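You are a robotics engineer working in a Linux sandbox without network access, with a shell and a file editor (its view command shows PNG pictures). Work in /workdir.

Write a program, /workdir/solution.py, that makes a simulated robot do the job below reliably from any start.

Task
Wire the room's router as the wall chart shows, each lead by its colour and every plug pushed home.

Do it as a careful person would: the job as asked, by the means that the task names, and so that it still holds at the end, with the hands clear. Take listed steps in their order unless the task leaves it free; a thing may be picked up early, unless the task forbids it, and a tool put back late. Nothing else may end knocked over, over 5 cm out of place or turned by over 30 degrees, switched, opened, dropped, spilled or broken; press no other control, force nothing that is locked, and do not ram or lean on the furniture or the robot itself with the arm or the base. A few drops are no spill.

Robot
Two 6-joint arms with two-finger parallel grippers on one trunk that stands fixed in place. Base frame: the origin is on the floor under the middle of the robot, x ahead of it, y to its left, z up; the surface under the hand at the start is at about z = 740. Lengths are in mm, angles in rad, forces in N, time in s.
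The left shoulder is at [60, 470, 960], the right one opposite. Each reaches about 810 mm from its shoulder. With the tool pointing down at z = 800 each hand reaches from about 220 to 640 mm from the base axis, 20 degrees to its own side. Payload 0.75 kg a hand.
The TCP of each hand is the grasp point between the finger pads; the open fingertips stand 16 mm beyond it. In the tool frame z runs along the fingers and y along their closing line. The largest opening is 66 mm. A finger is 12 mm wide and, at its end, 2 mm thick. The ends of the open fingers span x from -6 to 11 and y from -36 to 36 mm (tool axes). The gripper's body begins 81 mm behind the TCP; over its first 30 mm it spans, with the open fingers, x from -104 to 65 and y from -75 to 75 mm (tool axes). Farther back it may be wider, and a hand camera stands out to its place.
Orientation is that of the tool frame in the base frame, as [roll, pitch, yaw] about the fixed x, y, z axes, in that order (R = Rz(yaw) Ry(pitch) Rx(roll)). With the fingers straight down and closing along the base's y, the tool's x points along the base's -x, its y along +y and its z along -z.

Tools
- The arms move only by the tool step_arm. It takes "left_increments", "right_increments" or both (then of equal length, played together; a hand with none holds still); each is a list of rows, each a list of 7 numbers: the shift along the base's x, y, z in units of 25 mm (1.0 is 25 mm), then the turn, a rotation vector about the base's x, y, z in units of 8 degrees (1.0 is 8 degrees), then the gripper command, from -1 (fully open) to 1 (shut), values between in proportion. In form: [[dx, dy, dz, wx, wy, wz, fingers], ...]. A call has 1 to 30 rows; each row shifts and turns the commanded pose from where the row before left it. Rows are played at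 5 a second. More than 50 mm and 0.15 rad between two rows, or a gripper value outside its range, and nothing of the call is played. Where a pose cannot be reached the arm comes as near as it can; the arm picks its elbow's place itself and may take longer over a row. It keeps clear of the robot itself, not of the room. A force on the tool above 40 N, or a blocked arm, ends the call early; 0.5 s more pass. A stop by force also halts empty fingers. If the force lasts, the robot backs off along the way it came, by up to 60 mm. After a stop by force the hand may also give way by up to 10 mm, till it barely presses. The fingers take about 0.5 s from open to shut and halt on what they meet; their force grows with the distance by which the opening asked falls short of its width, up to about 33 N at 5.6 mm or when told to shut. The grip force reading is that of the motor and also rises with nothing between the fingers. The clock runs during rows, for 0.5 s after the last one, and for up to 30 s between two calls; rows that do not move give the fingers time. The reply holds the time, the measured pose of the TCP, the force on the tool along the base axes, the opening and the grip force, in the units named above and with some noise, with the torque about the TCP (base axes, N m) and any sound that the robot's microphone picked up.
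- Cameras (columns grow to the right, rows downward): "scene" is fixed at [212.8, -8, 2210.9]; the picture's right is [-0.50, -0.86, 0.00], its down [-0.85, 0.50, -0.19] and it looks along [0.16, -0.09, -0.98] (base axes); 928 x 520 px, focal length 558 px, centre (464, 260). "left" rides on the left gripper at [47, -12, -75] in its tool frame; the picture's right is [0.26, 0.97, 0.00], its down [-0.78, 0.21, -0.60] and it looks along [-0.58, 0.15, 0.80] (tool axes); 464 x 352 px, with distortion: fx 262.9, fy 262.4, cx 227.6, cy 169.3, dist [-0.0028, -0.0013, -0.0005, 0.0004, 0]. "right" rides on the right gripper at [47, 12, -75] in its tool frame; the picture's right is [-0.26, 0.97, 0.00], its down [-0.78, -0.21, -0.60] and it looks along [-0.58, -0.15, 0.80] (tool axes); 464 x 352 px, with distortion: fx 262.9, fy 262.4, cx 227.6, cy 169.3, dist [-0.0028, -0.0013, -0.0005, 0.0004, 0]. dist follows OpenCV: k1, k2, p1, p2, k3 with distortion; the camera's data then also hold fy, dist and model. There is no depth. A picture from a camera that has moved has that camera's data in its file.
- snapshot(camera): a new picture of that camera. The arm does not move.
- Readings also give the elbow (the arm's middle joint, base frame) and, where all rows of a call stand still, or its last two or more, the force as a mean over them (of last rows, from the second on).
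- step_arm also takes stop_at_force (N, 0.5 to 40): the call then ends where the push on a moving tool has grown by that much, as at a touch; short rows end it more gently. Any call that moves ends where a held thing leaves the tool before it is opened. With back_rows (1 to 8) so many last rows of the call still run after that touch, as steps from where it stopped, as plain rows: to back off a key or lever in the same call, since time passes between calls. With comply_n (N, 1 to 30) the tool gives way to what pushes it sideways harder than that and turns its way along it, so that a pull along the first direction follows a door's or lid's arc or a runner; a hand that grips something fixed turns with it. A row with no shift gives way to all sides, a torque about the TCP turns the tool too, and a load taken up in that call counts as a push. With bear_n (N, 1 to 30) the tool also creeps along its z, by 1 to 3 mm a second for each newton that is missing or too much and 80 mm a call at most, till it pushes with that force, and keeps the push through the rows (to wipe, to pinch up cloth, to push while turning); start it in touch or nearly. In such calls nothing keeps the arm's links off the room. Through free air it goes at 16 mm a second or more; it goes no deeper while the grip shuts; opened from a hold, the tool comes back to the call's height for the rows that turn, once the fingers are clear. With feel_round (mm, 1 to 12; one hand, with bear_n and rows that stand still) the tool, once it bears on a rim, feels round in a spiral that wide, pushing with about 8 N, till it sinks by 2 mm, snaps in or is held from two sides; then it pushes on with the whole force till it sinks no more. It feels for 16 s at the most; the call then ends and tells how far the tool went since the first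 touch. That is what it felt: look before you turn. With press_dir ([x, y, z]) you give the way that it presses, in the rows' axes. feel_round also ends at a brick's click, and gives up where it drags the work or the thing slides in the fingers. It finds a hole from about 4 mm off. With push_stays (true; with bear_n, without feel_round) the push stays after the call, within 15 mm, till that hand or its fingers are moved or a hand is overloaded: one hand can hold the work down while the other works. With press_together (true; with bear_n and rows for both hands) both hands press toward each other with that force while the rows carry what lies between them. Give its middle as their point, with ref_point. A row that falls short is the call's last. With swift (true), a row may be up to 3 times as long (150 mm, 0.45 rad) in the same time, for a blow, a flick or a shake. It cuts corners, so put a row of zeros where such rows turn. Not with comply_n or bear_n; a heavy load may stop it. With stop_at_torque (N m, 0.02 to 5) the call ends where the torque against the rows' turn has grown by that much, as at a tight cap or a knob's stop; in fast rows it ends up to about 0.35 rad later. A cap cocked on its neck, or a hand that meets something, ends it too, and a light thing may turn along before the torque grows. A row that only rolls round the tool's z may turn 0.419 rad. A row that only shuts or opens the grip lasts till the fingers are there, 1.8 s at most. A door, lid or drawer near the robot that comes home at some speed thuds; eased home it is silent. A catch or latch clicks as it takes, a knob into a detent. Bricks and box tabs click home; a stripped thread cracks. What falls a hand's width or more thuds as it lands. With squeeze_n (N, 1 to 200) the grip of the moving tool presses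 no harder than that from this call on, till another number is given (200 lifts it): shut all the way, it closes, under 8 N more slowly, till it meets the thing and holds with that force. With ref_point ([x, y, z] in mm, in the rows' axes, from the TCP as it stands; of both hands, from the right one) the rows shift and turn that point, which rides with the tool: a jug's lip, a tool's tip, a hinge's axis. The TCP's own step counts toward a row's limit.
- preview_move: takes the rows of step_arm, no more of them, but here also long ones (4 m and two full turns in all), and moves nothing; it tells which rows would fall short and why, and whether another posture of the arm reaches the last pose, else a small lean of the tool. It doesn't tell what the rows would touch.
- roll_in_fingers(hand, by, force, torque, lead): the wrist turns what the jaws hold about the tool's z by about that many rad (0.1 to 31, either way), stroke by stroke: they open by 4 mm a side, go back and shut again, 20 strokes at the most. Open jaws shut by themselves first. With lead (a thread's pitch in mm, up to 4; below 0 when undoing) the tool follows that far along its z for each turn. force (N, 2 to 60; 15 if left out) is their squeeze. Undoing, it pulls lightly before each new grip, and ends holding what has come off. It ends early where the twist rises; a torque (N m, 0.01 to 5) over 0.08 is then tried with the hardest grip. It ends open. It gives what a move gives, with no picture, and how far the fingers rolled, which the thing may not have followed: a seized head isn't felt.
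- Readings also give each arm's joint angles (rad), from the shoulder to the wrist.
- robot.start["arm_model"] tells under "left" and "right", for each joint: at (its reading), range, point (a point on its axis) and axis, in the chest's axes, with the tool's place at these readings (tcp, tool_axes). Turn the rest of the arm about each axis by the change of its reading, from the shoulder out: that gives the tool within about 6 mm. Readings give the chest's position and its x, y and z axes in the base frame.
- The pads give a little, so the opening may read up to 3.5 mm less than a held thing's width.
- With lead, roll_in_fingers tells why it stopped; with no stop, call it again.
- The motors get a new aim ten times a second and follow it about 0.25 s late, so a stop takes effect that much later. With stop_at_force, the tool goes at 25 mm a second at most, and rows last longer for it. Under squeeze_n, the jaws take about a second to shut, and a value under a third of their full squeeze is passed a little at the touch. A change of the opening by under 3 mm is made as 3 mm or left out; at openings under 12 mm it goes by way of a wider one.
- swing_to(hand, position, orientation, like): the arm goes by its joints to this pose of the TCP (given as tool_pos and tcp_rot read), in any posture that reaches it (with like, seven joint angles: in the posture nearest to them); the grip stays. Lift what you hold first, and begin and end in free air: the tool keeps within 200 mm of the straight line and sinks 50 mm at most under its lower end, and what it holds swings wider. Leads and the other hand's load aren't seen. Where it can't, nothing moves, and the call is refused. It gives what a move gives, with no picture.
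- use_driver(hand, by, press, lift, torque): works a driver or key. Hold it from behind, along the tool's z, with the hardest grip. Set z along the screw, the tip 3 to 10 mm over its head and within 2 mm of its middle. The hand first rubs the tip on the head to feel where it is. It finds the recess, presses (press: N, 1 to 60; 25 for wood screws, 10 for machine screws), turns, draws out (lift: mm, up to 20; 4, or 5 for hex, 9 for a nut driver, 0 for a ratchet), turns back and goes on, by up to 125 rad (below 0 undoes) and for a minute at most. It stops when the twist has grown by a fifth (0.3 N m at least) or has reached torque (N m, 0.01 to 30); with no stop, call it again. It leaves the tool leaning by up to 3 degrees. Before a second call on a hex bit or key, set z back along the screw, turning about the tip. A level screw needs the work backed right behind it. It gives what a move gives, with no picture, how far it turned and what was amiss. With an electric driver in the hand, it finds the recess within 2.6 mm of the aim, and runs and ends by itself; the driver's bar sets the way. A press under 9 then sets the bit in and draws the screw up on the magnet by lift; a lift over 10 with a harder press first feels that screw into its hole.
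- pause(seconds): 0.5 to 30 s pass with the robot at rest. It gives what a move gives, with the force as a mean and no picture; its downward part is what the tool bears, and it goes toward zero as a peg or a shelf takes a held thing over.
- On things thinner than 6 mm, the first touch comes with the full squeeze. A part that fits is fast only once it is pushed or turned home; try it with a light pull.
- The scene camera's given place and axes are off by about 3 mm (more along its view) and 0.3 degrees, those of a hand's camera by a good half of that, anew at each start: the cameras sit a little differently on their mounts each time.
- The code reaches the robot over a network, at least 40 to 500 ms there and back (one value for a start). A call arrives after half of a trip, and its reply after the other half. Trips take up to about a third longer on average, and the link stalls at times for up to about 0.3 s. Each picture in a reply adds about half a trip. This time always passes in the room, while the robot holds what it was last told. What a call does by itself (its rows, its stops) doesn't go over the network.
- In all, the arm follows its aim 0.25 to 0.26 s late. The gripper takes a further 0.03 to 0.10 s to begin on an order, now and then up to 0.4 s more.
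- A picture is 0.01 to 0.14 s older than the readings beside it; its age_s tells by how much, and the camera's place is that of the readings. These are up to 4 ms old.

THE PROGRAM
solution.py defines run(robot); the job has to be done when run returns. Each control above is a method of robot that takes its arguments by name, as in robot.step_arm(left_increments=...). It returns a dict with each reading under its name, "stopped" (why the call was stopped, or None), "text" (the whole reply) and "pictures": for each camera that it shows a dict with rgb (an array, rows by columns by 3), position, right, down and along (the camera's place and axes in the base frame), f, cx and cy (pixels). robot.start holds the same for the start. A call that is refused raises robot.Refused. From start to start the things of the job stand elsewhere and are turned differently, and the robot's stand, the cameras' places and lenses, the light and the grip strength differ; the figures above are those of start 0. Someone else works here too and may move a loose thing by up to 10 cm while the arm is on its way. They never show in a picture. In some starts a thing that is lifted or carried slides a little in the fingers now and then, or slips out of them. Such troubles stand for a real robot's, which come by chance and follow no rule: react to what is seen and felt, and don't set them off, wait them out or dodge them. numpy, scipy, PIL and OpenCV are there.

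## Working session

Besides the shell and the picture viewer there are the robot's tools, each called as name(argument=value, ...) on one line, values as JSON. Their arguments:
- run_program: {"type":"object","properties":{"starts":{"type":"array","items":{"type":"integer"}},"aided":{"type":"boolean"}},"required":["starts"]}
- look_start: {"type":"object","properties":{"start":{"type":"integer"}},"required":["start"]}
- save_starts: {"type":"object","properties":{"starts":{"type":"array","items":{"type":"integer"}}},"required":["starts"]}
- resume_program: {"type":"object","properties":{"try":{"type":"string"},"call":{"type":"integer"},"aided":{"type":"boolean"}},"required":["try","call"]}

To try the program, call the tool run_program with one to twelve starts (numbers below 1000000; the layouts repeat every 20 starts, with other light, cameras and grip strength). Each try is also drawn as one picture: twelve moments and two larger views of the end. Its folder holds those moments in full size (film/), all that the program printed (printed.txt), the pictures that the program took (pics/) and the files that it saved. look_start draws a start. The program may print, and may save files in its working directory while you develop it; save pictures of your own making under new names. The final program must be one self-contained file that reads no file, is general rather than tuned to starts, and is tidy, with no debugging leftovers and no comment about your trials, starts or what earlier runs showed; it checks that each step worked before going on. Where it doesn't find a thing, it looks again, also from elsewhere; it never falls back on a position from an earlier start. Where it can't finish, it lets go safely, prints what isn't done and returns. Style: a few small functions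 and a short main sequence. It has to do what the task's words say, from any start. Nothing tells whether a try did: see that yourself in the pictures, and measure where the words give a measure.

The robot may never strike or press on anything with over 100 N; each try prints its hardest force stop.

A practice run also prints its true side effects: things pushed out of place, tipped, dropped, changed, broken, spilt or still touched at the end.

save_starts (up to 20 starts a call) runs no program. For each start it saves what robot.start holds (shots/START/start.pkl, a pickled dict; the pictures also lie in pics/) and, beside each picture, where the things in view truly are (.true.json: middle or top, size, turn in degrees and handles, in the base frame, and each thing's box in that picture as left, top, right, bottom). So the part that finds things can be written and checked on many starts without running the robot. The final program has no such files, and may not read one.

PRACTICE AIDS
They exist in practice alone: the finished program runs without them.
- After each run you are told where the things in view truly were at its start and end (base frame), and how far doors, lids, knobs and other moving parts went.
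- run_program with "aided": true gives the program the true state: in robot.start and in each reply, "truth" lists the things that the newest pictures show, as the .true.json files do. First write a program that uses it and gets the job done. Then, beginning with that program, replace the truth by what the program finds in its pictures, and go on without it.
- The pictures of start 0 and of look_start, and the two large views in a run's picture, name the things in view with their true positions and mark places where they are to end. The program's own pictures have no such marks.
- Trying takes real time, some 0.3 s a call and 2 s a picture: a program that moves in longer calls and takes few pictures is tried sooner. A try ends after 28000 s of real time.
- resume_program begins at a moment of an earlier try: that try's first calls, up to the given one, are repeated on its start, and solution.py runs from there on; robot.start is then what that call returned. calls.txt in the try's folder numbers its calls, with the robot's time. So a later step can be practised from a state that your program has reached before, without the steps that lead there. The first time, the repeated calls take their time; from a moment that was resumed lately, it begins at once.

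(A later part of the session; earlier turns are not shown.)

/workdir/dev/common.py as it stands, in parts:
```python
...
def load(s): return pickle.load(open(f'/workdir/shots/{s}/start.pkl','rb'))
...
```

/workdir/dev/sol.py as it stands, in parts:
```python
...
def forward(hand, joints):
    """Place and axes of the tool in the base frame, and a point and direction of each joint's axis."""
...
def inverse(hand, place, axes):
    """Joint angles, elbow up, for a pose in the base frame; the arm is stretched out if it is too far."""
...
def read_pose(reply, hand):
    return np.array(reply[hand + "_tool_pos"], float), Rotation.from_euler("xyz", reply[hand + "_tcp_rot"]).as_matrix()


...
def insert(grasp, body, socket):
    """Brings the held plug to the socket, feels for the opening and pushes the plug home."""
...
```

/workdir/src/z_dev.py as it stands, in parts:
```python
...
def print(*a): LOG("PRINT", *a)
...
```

View /workdir/runs/011_start0/film.png

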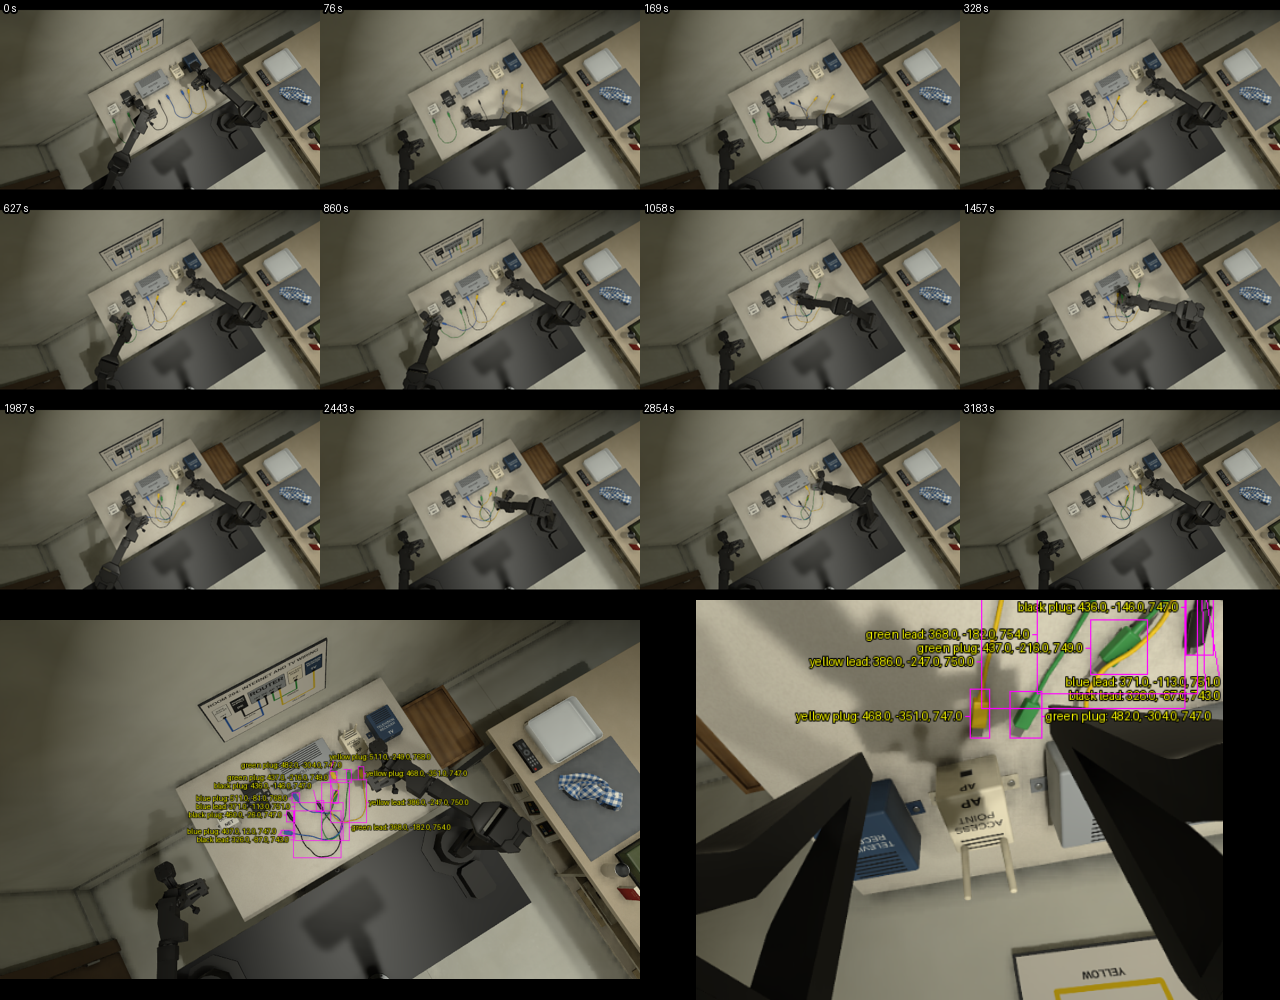

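```bash
cd /workdir && grep -v '   push' runs/011_start0/log.txt | sed 's/Socket(device=//' | cut -c1-130 | sed -n '91,175p' | grep -v seen | head -70; cat > dev/held.py <<'E'
import sys,pickle; sys.path.insert(0,'dev')
from sol import *
np.set_printoptions(precision=1,suppress=True,linewidth=200)
L=pickle.load(open(f'runs/{sys.argv[1]}/log.pkl','rb')); a,b=map(int,sys.argv[2:4])
for i,r in enumerate(L):
    if not a<=i<b or r['call'][0]!='step_arm': continue
    h='left' if 'left_increments' in r['call'][1] else 'right'
    if r[h+'_width']>20: continue
    v=r['cal'][h]; p,R,_=forward(h,inverse(h,*read_pose(r,h))+v[3:9]); p=p-v[:3]+[525.5,int(sys.argv[4]),740]
    P=[t for t in r['truth'] if 'plug' in t['name']]
    t=min(P,key=lambda t:np.linalg.norm(t['centre']-p))
    print(i+1,h[0],t['name'][:5],t['centre'],'tilt',t['tilt'],'hd',t['yaw']+90,'in tool',R.T@(t['centre']-p),'w',r[h+'_width'],r[h+'_ft_force'])
E
python dev/held.py 011_start0 38 185 -165 | cut -c1-140
```

```text
[1010 1676] PRINT the black plug is no longer where it was
[1073 1775] black right [-80.6  26.7   7. ] 0 2 25 -> 'router', word='DC', y=28)
[1088 1805] label [0.  0.  0.3] body [ 2.3 -0.  11.7] tilt 25
[1095 1813] poke [0.5 0.9 2. ] False depth 1.4
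[1104 1824] poke [-0.5  1.6  0.5] False depth 1.2
[1113 1835] poke [-0.9  0.4 -0.5] False depth 1.1
[1122 1846] poke [-0.6 -0.9  0.1] False depth 1.4
[1131 1857] poke [-0.5 -0.1  0.8] False depth 1.4
[1140 1868] poke [-1.7 -1.  -1.3] False depth 1.3
[1150 1880] poke [ 0.1  0.9 -2.3] False depth 1.2
[1159 1893] poke [ 0.8 -1.5  1.3] False depth 1.2
[1161 1895] PRINT the black plug does not find the DC socket of the router
[1176 1918] black right [-76.2  21.8   7. ] 0 2 25 -> 'router', word='DC', y=28)
[1179 1929] PRINT the black plug is no longer where it was
[1188 1941] black right [-76.1  21.5   7. ] 0 2 25 -> 'router', word='DC', y=28)
[1191 1952] PRINT the black plug is no longer where it was
[1200 1964] black right [-76.4  21.7   7. ] 0 2 25 -> 'router', word='DC', y=28)
[1203 1975] PRINT the black plug is no longer where it was
[1212 1987] black right [-76.3  21.6   7. ] 0 2 25 -> 'router', word='DC', y=28)
[1215 1997] PRINT the black plug is no longer where it was
[1224 2010] black right [-76.1  21.9   7. ] 0 2 25 -> 'router', word='DC', y=28)
[1227 2020] PRINT the black plug is no longer where it was
[1236 2032] black right [-76.6  21.8   7. ] 0 2 25 -> 'router', word='DC', y=28)
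[1239 2043] PRINT the black plug is no longer where it was
[1248 2055] black right [-76.2  21.6   7. ] 0 2 25 -> 'router', word='DC', y=28)
[1251 2065] PRINT the black plug is no longer where it was
[1260 2078] black right [-76.3  21.8   7. ] 0 2 25 -> 'router', word='DC', y=28)
[1263 2088] PRINT the black plug is no longer where it was
[1272 2100] black right [-76.2  21.7   7. ] 0 2 25 -> 'router', word='DC', y=28)
[1275 2111] PRINT the black plug is no longer where it was
[1284 2123] black right [-76.2  21.6   7. ] 0 2 25 -> 'router', word='DC', y=28)
[1287 2133] PRINT the black plug is no longer where it was
[1296 2146] black right [-76.4  21.7   7. ] 0 2 25 -> 'router', word='DC', y=28)
[1308 2169] label [ 0.  -0.4  0.2] body [ 2.6  0.  13. ] tilt 25
[1314 2177] poke [-1.7  0.7  0.3] True depth 5.3
[1326 2187] TEXT ['stops so far: 1', 'stopped in row 1 (right hand): the arm was blocked; the commanded pose is now the measured o
[1326 2187] PRINT the right arm was stopped: stopped in row 1 (right hand): the arm was blocked; the commanded pose is now the mea
[1327 2188] TEXT ['stops so far: 1']
[1328 2189] TEXT ['stops so far: 1']
[1329 2192] TEXT ['stops so far: 1']
[1330 2194] TEXT ['stops so far: 1']
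[1331 2195] TEXT ['stops so far: 1']
[1332 2197] TEXT ['stops so far: 1']
[1333 2199] TEXT ['stops so far: 1']
[1334 2200] TEXT ['stops so far: 1']
[1335 2202] TEXT ['stops so far: 1']
[1337 2204] TEXT ['stops so far: 1']
[1339 2207] TEXT ['stops so far: 1']
[1340 2210] TEXT ['stops so far: 1']
[1341 2210] black right [-88.6  22.6   7. ] 2 -3 25 -> 'router', word='DC', y=28)
[1342 2217] TEXT ['stops so far: 1']
[1343 2220] TEXT ['stops so far: 1']
[1344 2220] PRINT the black plug is no longer where it was
[1345 2222] TEXT ['stops so far: 1']
[1346 2223] TEXT ['stops so far: 1']
[1347 2225] TEXT ['stops so far: 1']
[1349 2227] TEXT ['stops so far: 1']
[1351 2230] TEXT ['stops so far: 1']
[1352 2233] TEXT ['stops so far: 1']
[1353 2233] black right [-88.   22.8   7. ] 2 -8 25 -> 'router', word='DC', y=28)
[1354 2239] TEXT ['stops so far: 1']
[1355 2243] TEXT ['stops so far: 1']
[1356 2243] PRINT the black plug is no longer where it was
[1357 2245] TEXT ['stops so far: 1']
[1358 2246] TEXT ['stops so far: 1']
[1359 2248] TEXT ['stops so far: 1']
[1361 2250] TEXT ['stops so far: 1']
[1363 2252] TEXT ['stops so far: 1']
45 r blue  [446.0, -221.0, 747.0] tilt 90 hd 2.0 in tool [-3.2 -0.7 14.2] w 14.7 [-1.9, -2.4, 1.0]
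46 r blue  [440.0, -219.0, 835.0] tilt 94 hd 2.0 in tool [-2.7 -0.2 14.4] w 14.7 [1.2, -0.7, -3.8]
47 r blue  [381.0, -29.0, 818.0] tilt 95 hd 0.0 in tool [-3.3 -0.7 13.5] w 14.7 [-2.7, -4.9, -0.2]
48 r blue  [375.0, -29.0, 757.0] tilt 94 hd 0.0 in tool [-3.2 -1.2 13.9] w 14.7 [0.9, 1.3, 1.5]
49 r blue  [373.0, -28.0, 748.0] tilt 94 hd 0.0 in tool [-2.5 -0.6 13.7] w 14.7 [-3.0, -5.3, 3.2]
74 r blue  [421.0, -346.0, 747.0] tilt 90 hd -31.0 in tool [ 0.3 -0.9 11.4] w 14.7 [-0.2, 1.6, 10.3]
75 r blue  [411.0, -344.0, 829.0] tilt 90 hd -32.0 in tool [ 0.6 -0.  11.8] w 14.7 [0.7, 0.8, -5.4]
76 r blue  [413.0, -342.0, 835.0] tilt 90 hd -31.0 in tool [ 0.3 -0.8 11.5] w 14.7 [-0.1, -0.1, -3.4]
77 r blue  [449.0, -92.0, 812.0] tilt 89 hd 0.0 in tool [ 0.1 -0.5 11.7] w 14.7 [-3.8, -5.4, 0.7]
78 r blue  [451.0, -94.0, 812.0] tilt 90 hd 0.0 in tool [ 0.2 -0.7 11.5] w 14.7 [4.4, 4.7, -1.8]
79 r blue  [452.0, -92.0, 817.0] tilt 90 hd 0.0 in tool [ 0.4 -0.2 11.7] w 14.7 [0.0, 0.3, -4.4]
80 r blue  [450.0, -92.0, 761.0] tilt 90 hd 0.0 in tool [ 1.2 -0.5 11.7] w 14.7 [0.6, 1.3, 2.5]
81 r blue  [449.0, -94.0, 747.0] tilt 90 hd 0.0 in tool [ 0.9 -0.9 11.6] w 14.7 [-3.8, -4.9, 2.4]
82 r blue  [452.0, -91.0, 747.0] tilt 90 hd -1.0 in tool [ 1.  -0.3 12. ] w 14.7 [-3.1, -5.3, 2.4]
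102 r blue  [376.0, -35.0, 747.0] tilt 90 hd 35.0 in tool [-7.4 -0.1 17.4] w 15.0 [0.2, -0.2, 3.8]
103 r blue  [368.0, -41.0, 829.0] tilt 89 hd 35.0 in tool [-7.7 -0.8 17.2] w 15.0 [0.6, 2.0, -3.7]
104 r blue  [368.0, -40.0, 835.0] tilt 90 hd 35.0 in tool [-7.4 -0.2 16.8] w 15.0 [1.4, 1.0, -4.9]
105 r blue  [452.0, 47.0, 819.0] tilt 91 hd 0.0 in tool [-7.4 -0.7 17.3] w 14.7 [-5.4, -12.0, 0.7]
106 r blue  [448.0, 43.0, 747.0] tilt 90 hd -1.0 in tool [-7.5 -0.9 17.4] w 14.7 [-5.6, -10.4, 6.2]
107 r blue  [448.0, 43.0, 747.0] tilt 89 hd 0.0 in tool [-7.2 -0.9 17.5] w 14.7 [1.2, 1.3, 3.2]
108 r blue  [452.0, 39.0, 747.0] tilt 89 hd 0.0 in tool [-7.5 -1.2 18.1] w 14.7 [2.6, 4.3, -3.2]
109 r blue  [453.0, 45.0, 752.0] tilt 90 hd -1.0 in tool [-7.8 -1.  17.5] w 14.7 [-0.6, -1.7, 1.5]
110 r blue  [451.0, 43.0, 748.0] tilt 90 hd -1.0 in tool [-6.9 -1.  17.6] w 14.7 [-1.8, -4.3, 1.1]
131 l blue  [450.0, 41.0, 748.0] tilt 91 hd 24.0 in tool [-2.8 -0.2 13.7] w 15.0 [-5.0, 7.3, 3.8]
132 l blue  [441.0, 36.0, 828.0] tilt 91 hd 23.0 in tool [-2.4 -0.4 14.4] w 15.0 [0.3, -0.4, -4.3]
133 l blue  [443.0, 35.0, 841.0] tilt 92 hd 23.0 in tool [-3.1 -0.2 14. ] w 15.0 [5.3, -9.8, -1.9]
134 l blue  [451.0, 179.0, 826.0] tilt 93 hd 0.0 in tool [-3.  -0.7 13.9] w 14.7 [4.2, -4.7, -3.1]
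135 l blue  [450.0, 182.0, 824.0] tilt 94 hd 0.0 in tool [-2.9 -0.6 13.4] w 14.7 [1.2, -1.0, 1.1]
136 l blue  [447.0, 182.0, 758.0] tilt 94 hd 0.0 in tool [-3.  -0.6 13.6] w 14.7 [-0.6, 1.3, 1.9]
137 l blue  [448.0, 184.0, 748.0] tilt 94 hd 0.0 in tool [-2.8 -0.3 13.9] w 14.7 [-3.8, 2.4, 3.0]
138 l blue  [453.0, 180.0, 748.0] tilt 94 hd 0.0 in tool [-3.4 -0.2 14.5] w 14.7 [-3.3, 3.0, 2.1]
159 r blue  [476.0, -109.0, 747.0] tilt 90 hd -14.0 in tool [-4.7 -0.5 13.9] w 14.7 [-1.8, -3.7, 3.2]
160 r blue  [472.0, -112.0, 760.0] tilt 89 hd -14.0 in tool [-4.7 -0.7 13.3] w 14.7 [-0.3, 1.3, -3.6]
161 r blue  [477.0, -108.0, 771.0] tilt 90 hd -14.0 in tool [-4.5 -0.7 13.9] w 14.7 [5.3, 5.7, -3.1]
162 r blue  [467.0, -81.0, 770.0] tilt 89 hd 0.0 in tool [-3.8 -0.1 13.5] w 14.7 [4.3, 5.5, -3.5]
163 r blue  [480.0, -80.0, 774.0] tilt 90 hd 0.0 in tool [-3.9 -0.9 13.5] w 14.7 [-4.3, -5.6, 1.0]
164 r blue  [480.0, -81.0, 770.0] tilt 90 hd 0.0 in tool [-4.3 -0.4 13.2] w 14.7 [1.0, -0.2, 2.0]
166 r blue  [486.0, -81.0, 766.0] tilt 90 hd 0.0 in tool [-4.6 -0.2 13.6] w 14.7 [-4.3, -6.0, 1.5]
167 r blue  [491.0, -80.0, 768.0] tilt 90 hd 0.0 in tool [-4.  -0.7 13.7] w 14.7 [-4.3, -5.5, 1.5]
168 r blue  [495.0, -79.0, 768.0] tilt 90 hd 0.0 in tool [-4.2 -0.4 13.5] w 14.7 [-5.3, -4.4, 0.9]
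169 r blue  [497.0, -79.0, 768.0] tilt 90 hd 0.0 in tool [-4.3 -0.1 13.5] w 14.7 [-4.9, -4.7, 0.9]
170 r blue  [498.0, -79.0, 768.0] tilt 90 hd 0.0 in tool [-4.  -0.1 13.5] w 14.7 [-4.7, -4.5, 1.5]
171 r blue  [499.0, -78.0, 768.0] tilt 90 hd 0.0 in tool [-4.9  0.2 13.3] w 14.7 [-7.8, -5.6, 1.7]
172 r blue  [499.0, -78.0, 767.0] tilt 90 hd 0.0 in tool [-4.8 -0.8 13.2] w 14.7 [-7.9, -6.7, 1.7]
173 r blue  [499.0, -77.0, 766.0] tilt 89 hd 0.0 in tool [-4.6 -0.5 13.7] w 14.7 [-9.8, -7.5, 2.2]
174 r blue  [499.0, -77.0, 766.0] tilt 89 hd 0.0 in tool [-4.6 -0.7 13.8] w 14.7 [-2.8, -3.0, -0.3]
175 r blue  [481.0, -83.0, 764.0] tilt 89 hd 0.0 in tool [-3.9 -0.6 13.2] w 14.7 [5.7, 6.5, -2.6]
176 r blue  [487.0, -80.0, 770.0] tilt 90 hd 0.0 in tool [-4.5 -0.4 13.8] w 14.7 [-3.5, -4.4, 0.9]
177 r blue  [492.0, -81.0, 771.0] tilt 90 hd 0.0 in tool [-4.6 -0.4 13.4] w 14.7 [-2.7, -2.6, 0.4]
178 r blue  [494.0, -82.0, 768.0] tilt 90 hd 0.0 in tool [-4.8 -0.5 13.6] w 14.7 [-4.7, -5.2, 1.7]
179 r blue  [495.0, -81.0, 768.0] tilt 90 hd 0.0 in tool [-3.7 -0.8 13.5] w 14.7 [-3.9, -4.8, 1.8]
180 r blue  [498.0, -81.0, 768.0] tilt 90 hd 0.0 in tool [-3.8 -0.6 13.6] w 14.7 [-4.5, -5.8, 1.5]
181 r blue  [500.0, -81.0, 768.0] tilt 90 hd 0.0 in tool [-4.5 -0.3 13.7] w 14.7 [-5.5, -5.7, 0.6]
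182 r blue  [501.0, -80.0, 768.0] tilt 90 hd 0.0 in tool [-4.7  0.1 14. ] w 14.7 [-7.6, -7.9, 3.4]
183 r blue  [501.0, -80.0, 768.0] tilt 90 hd 0.0 in tool [-4.5  0.1 13.9] w 14.7 [-8.7, -7.0, 3.2]
184 r blue  [502.0, -81.0, 768.0] tilt 89 hd 0.0 in tool [-3.8 -0.7 13.4] w 14.7 [-8.0, -4.9, 2.2]
185 r blue  [505.0, -81.0, 768.0] tilt 90 hd 0.0 in tool [-3.8 -0.2 13.7] w 14.7 [-10.1, -6.3, 2.7]
```

```bash
cd /workdir && awk -F'[][ ]' '$2>=1308 && $2<=1327' runs/011_start0/log.txt | cut -c1-260; python dev/held.py 011_start0 1300 1332 -165 | cut -c1-140;  python dev/held.py 011_start0 1080 1098 -165 | cut -c1-140; grep -v -e '   push' -e 'stops so far' -e seen runs/011_start0/log.txt | sed 's/Socket(device=//' | awk -F'[][ ]' '$2>=1400' | cut -c1-110 | head -24; ls runs/011_start0/pics | awk -F_ '$1>1170 && $1<1195 || $1>1300 && $1<1346 || $1>1075 && $1<1090' | grep png | tr '\n' ' '
```

```text
[1308 2169] label [ 0.  -0.4  0.2] body [ 2.6  0.  13. ] tilt 25
[1314 2177] poke [-1.7  0.7  0.3] True depth 5.3
[1315 2178]    push [ 9.2 25.8 30.1] [-3.7 -1.   0.7] []
[1316 2178]    push [ 9.1 26.9 29.1] [-9.8 -6.   2.7] []
[1317 2179]    push [ 9.2 26.9 29. ] [-12.7  -5.7   3. ] []
[1318 2180]    push [ 9.3 26.6 28.9] [-17.5  -6.    3.2] []
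[1319 2181]    push [ 9.4 26.5 28.9] [-18.3  -5.7   3.5] []
[1320 2182]    push [ 9.5 26.4 28.8] [-21.8  -4.3   4.2] []
[1321 2182]    push [ 9.8 26.6 28.7] [-24.6  -7.5   3.4] []
[1322 2183]    push [10.4 26.4 27.7] [-24.7  -6.5   2.6] []
[1323 2184]    push [10.6 26.4 27.5] [-26.7  -5.2   0.9] []
[1324 2185]    push [10.8 26.2 27.3] [-27.3  -3.7   0.4] []
[1325 2186]    push [12.8 25.7 26.3] [-30.   -5.1  -2.3] []
[1326 2187] TEXT ['stops so far: 1', 'stopped in row 1 (right hand): the arm was blocked; the commanded pose is now the measured one']
[1326 2187] PRINT the right arm was stopped: stopped in row 1 (right hand): the arm was blocked; the commanded pose is now the measured one
[1327 2188] TEXT ['stops so far: 1']
1304 r black [446.0, -143.0, 753.0] tilt 100 hd 1.0 in tool [ 8.  -0.1  3.8] w 12.5 [-3.3, -3.3, 2.1]
1305 r black [445.0, -143.0, 770.0] tilt 100 hd 1.0 in tool [8.1 0.4 4.2] w 12.5 [2.7, 3.3, -5.0]
1306 r black [463.0, -137.0, 776.0] tilt 101 hd -1.0 in tool [7.9 0.2 3.9] w 12.5 [-4.1, -4.2, 0.9]
1307 r black [474.0, -136.0, 774.0] tilt 100 hd -1.0 in tool [7.9 0.  4. ] w 12.5 [-4.1, -4.7, 1.3]
1309 r black [481.0, -137.0, 773.0] tilt 100 hd -1.0 in tool [ 7.8 -0.2  3.7] w 12.5 [-5.6, -4.7, 1.0]
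1310 r black [486.0, -137.0, 774.0] tilt 100 hd -1.0 in tool [7.7 0.4 4. ] w 12.5 [-3.8, -4.9, 1.0]
1311 r black [490.0, -136.0, 774.0] tilt 100 hd -1.0 in tool [8.2 0.  4.1] w 12.5 [-3.7, -3.2, 0.9]
1312 r black [493.0, -136.0, 775.0] tilt 100 hd -1.0 in tool [7.9 0.4 3.9] w 12.5 [-4.0, -4.4, 1.1]
1313 r black [495.0, -136.0, 775.0] tilt 100 hd -1.0 in tool [ 7.6 -0.3  3.9] w 12.5 [-4.2, -3.7, 1.5]
1314 r black [497.0, -135.0, 775.0] tilt 100 hd -1.0 in tool [7.9 0.3 3.5] w 12.5 [-4.4, -4.1, 0.9]
1315 r black [501.0, -138.0, 776.0] tilt 101 hd -1.0 in tool [7.9 0.4 3.7] w 12.5 [-3.7, -1.0, 0.7]
1316 r black [501.0, -137.0, 775.0] tilt 101 hd -1.0 in tool [7.8 0.6 3.9] w 12.5 [-9.8, -6.0, 2.7]
1317 r black [501.0, -137.0, 775.0] tilt 101 hd -1.0 in tool [7.8 0.6 3.7] w 12.5 [-12.7, -5.7, 3.0]
1318 r black [501.0, -137.0, 775.0] tilt 101 hd -1.0 in tool [7.9 0.6 3.6] w 12.5 [-17.5, -6.0, 3.2]
1319 r black [501.0, -137.0, 775.0] tilt 101 hd -1.0 in tool [8.  0.8 3.6] w 12.5 [-18.3, -5.7, 3.5]
1320 r black [501.0, -137.0, 774.0] tilt 101 hd -1.0 in tool [8.5 0.9 4.4] w 12.5 [-21.8, -4.3, 4.2]
1321 r black [501.0, -137.0, 774.0] tilt 102 hd -1.0 in tool [8.7 1.  4.2] w 12.5 [-24.6, -7.5, 3.4]
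1322 r black [501.0, -137.0, 773.0] tilt 105 hd -1.0 in tool [9.2 1.  3.8] w 12.8 [-24.7, -6.5, 2.6]
1323 r black [501.0, -137.0, 773.0] tilt 105 hd -1.0 in tool [9.3 1.2 3.7] w 12.5 [-26.7, -5.2, 0.9]
1324 r black [502.0, -137.0, 772.0] tilt 106 hd -1.0 in tool [9.  1.4 4.7] w 12.5 [-27.3, -3.7, 0.4]
1325 r black [502.0, -137.0, 771.0] tilt 111 hd -2.0 in tool [10.7  1.8  3.8] w 12.8 [-30.0, -5.1, -2.3]
1326 r black [502.0, -137.0, 769.0] tilt 114 hd -3.0 in tool [12.2 -0.5  4.4] w 12.5 [1.7, 2.4, -1.2]
1328 r black [502.0, -137.0, 769.0] tilt 114 hd -3.0 in tool [12.2  0.   4.3] w 12.5 [2.0, 1.6, -0.4]
1329 r black [432.0, -142.0, 769.0] tilt 114 hd -3.0 in tool [11.9 -0.2  4.1] w 12.5 [4.5, 5.7, -3.8]
1330 r black [432.0, -139.0, 755.0] tilt 115 hd -3.0 in tool [11.7 -0.4  4.2] w 12.5 [-2.3, -4.0, 3.7]
1331 r black [433.0, -136.0, 753.0] tilt 114 hd -2.0 in tool [11.4  0.   4. ] w 12.5 [-3.0, -4.9, 6.0]
1083 r black [443.0, -139.0, 751.0] tilt 108 hd -14.0 in tool [ 1.4 -0.1  7.7] w 12.8 [2.5, 2.6, 6.1]
1084 r black [440.0, -144.0, 765.0] tilt 107 hd -14.0 in tool [ 1.3 -0.8  7.7] w 12.5 [2.6, 2.5, -4.1]
1085 r black [445.0, -139.0, 773.0] tilt 108 hd -15.0 in tool [ 1.3 -0.2  8.2] w 12.5 [1.9, 1.5, -3.7]
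1086 r black [471.0, -139.0, 774.0] tilt 107 hd -9.0 in tool [ 0.7 -0.3  7.9] w 12.5 [-3.4, -3.2, 0.7]
1087 r black [483.0, -141.0, 771.0] tilt 107 hd -9.0 in tool [ 0.8 -0.4  7.9] w 12.5 [-3.9, -3.8, 1.9]
1089 r black [491.0, -142.0, 771.0] tilt 108 hd -9.0 in tool [ 1.5 -0.8  8.6] w 12.5 [-4.6, -3.8, 0.3]
1090 r black [494.0, -140.0, 772.0] tilt 107 hd -9.0 in tool [ 1.3 -0.4  7.9] w 12.5 [-5.3, -4.3, 1.5]
1091 r black [501.0, -139.0, 774.0] tilt 108 hd -9.0 in tool [ 0.8 -0.6  8.1] w 12.5 [-3.3, -2.6, 2.1]
1092 r black [501.0, -139.0, 773.0] tilt 108 hd -9.0 in tool [1.2 0.1 7.8] w 12.5 [-4.6, -3.0, 1.6]
1093 r black [501.0, -139.0, 772.0] tilt 108 hd -9.0 in tool [ 1.6 -0.3  8. ] w 12.5 [-6.5, -5.1, 1.6]
1094 r black [501.0, -138.0, 771.0] tilt 107 hd -9.0 in tool [ 1.7 -0.2  8.4] w 12.5 [-8.2, -5.7, 2.6]
1095 r black [501.0, -137.0, 770.0] tilt 107 hd -9.0 in tool [ 1.8 -0.4  8.2] w 12.5 [-9.4, -5.3, 2.7]
1096 r black [501.0, -136.0, 771.0] tilt 107 hd -9.0 in tool [ 1.4 -0.2  7.8] w 12.5 [-5.1, -3.4, 0.7]
1097 r black [486.0, -140.0, 771.0] tilt 108 hd -9.0 in tool [ 1.  -0.3  8.3] w 12.5 [4.9, 4.0, -4.0]
1098 r black [490.0, -141.0, 774.0] tilt 108 hd -9.0 in tool [ 1.2 -0.6  7.7] w 12.5 [-2.7, -3.2, 1.6]
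[1401 2324] black right [-88.1  22.9   7. ] 2 -8 25 -> 'router', word='DC', y=28)
[1404 2334] PRINT the black plug is no longer where it was
[1413 2346] black right [-88.5  22.7   7. ] 2 -8 25 -> 'router', word='DC', y=28)
[1416 2356] PRINT the black plug is no longer where it was
[1435 2380] yellow right [-31.9   3.1   7. ] -36 -3 35 -> [-75. -78.   7.]
[1463 2426] yellow right [-185.4 -133.6    7. ] -64 2 15 -> [ -60. -182.    7.]
[1487 2470] yellow right [-57.6 -86.5   7. ] -66 -3 35 -> [-75. -78.   7.]
[1512 2514] yellow right [-47.7 -90.    7. ] -30 -3 20 -> [-75. -78.   7.]
[1538 2558] yellow right [-45.9 -85.6   7. ] -24 -3 25 -> 'router', word='TV', y=-84)
[1550 2580] label [ 0.  -0.2  0.4] body [-2.4  0.  14.1] tilt 25
[1558 2589] poke [ 0.5 -1.3 -0.3] False depth 2.4
[1567 2600] poke [0.2 0.9 0.7] False depth 1.4
[1577 2612] poke [ 0.   1.2 -2.1] False depth 1.7
[1587 2624] poke [-0.9  0.2 -1.5] False depth 2.8
[1597 2636] poke [-0.5  0.2  0.4] True depth 3.8
[1608 2645] pushed [ 16.2 -86.6  24.9] [-32.2  -5.1   6.7] ['heard: snap']
[1618 2658] yellow right [ -61.  -177.2    7. ] -32 2 15 -> [ -60. -182.    7.]
[1637 2692] yellow right [ -57.4 -183.     7. ] -20 2 15 -> [ -60. -182.    7.]
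[1658 2727] yellow right [ -58.1 -181.9    7. ] -18 2 15 -> [ -60. -182.    7.]
[1682 2767] yellow right [ -60.4 -183.     7. ] -18 2 15 -> [ -60. -182.    7.]
[1705 2805] yellow right [ -56.5 -184.3    7. ] -20 2 15 -> [ -60. -182.    7.]
[1726 2840] yellow right [ -60.2 -184.2    7. ] -18 2 15 -> [ -60. -182.    7.]
[1745 2873] yellow right [ -59.8 -183.3    7. ] -18 2 15 -> [ -60. -182.    7.]
[1766 2910] yellow right [ -57.4 -183.5    7. ] -18 2 15 -> [ -60. -182.    7.]
1076_right.png 1080_right.png 1082_right.png 1085_left.png 1088_right.png 1301_right.png 1303_right.png 1306_left.png 1309_right.png 1313_right.png 1315_right.png 1318_left.png 1321_right.png 1325_right.png 1327_right.png 1330_left.png 1333_right.png 1338_right.png 1340_right.png 1343_left.png 
```

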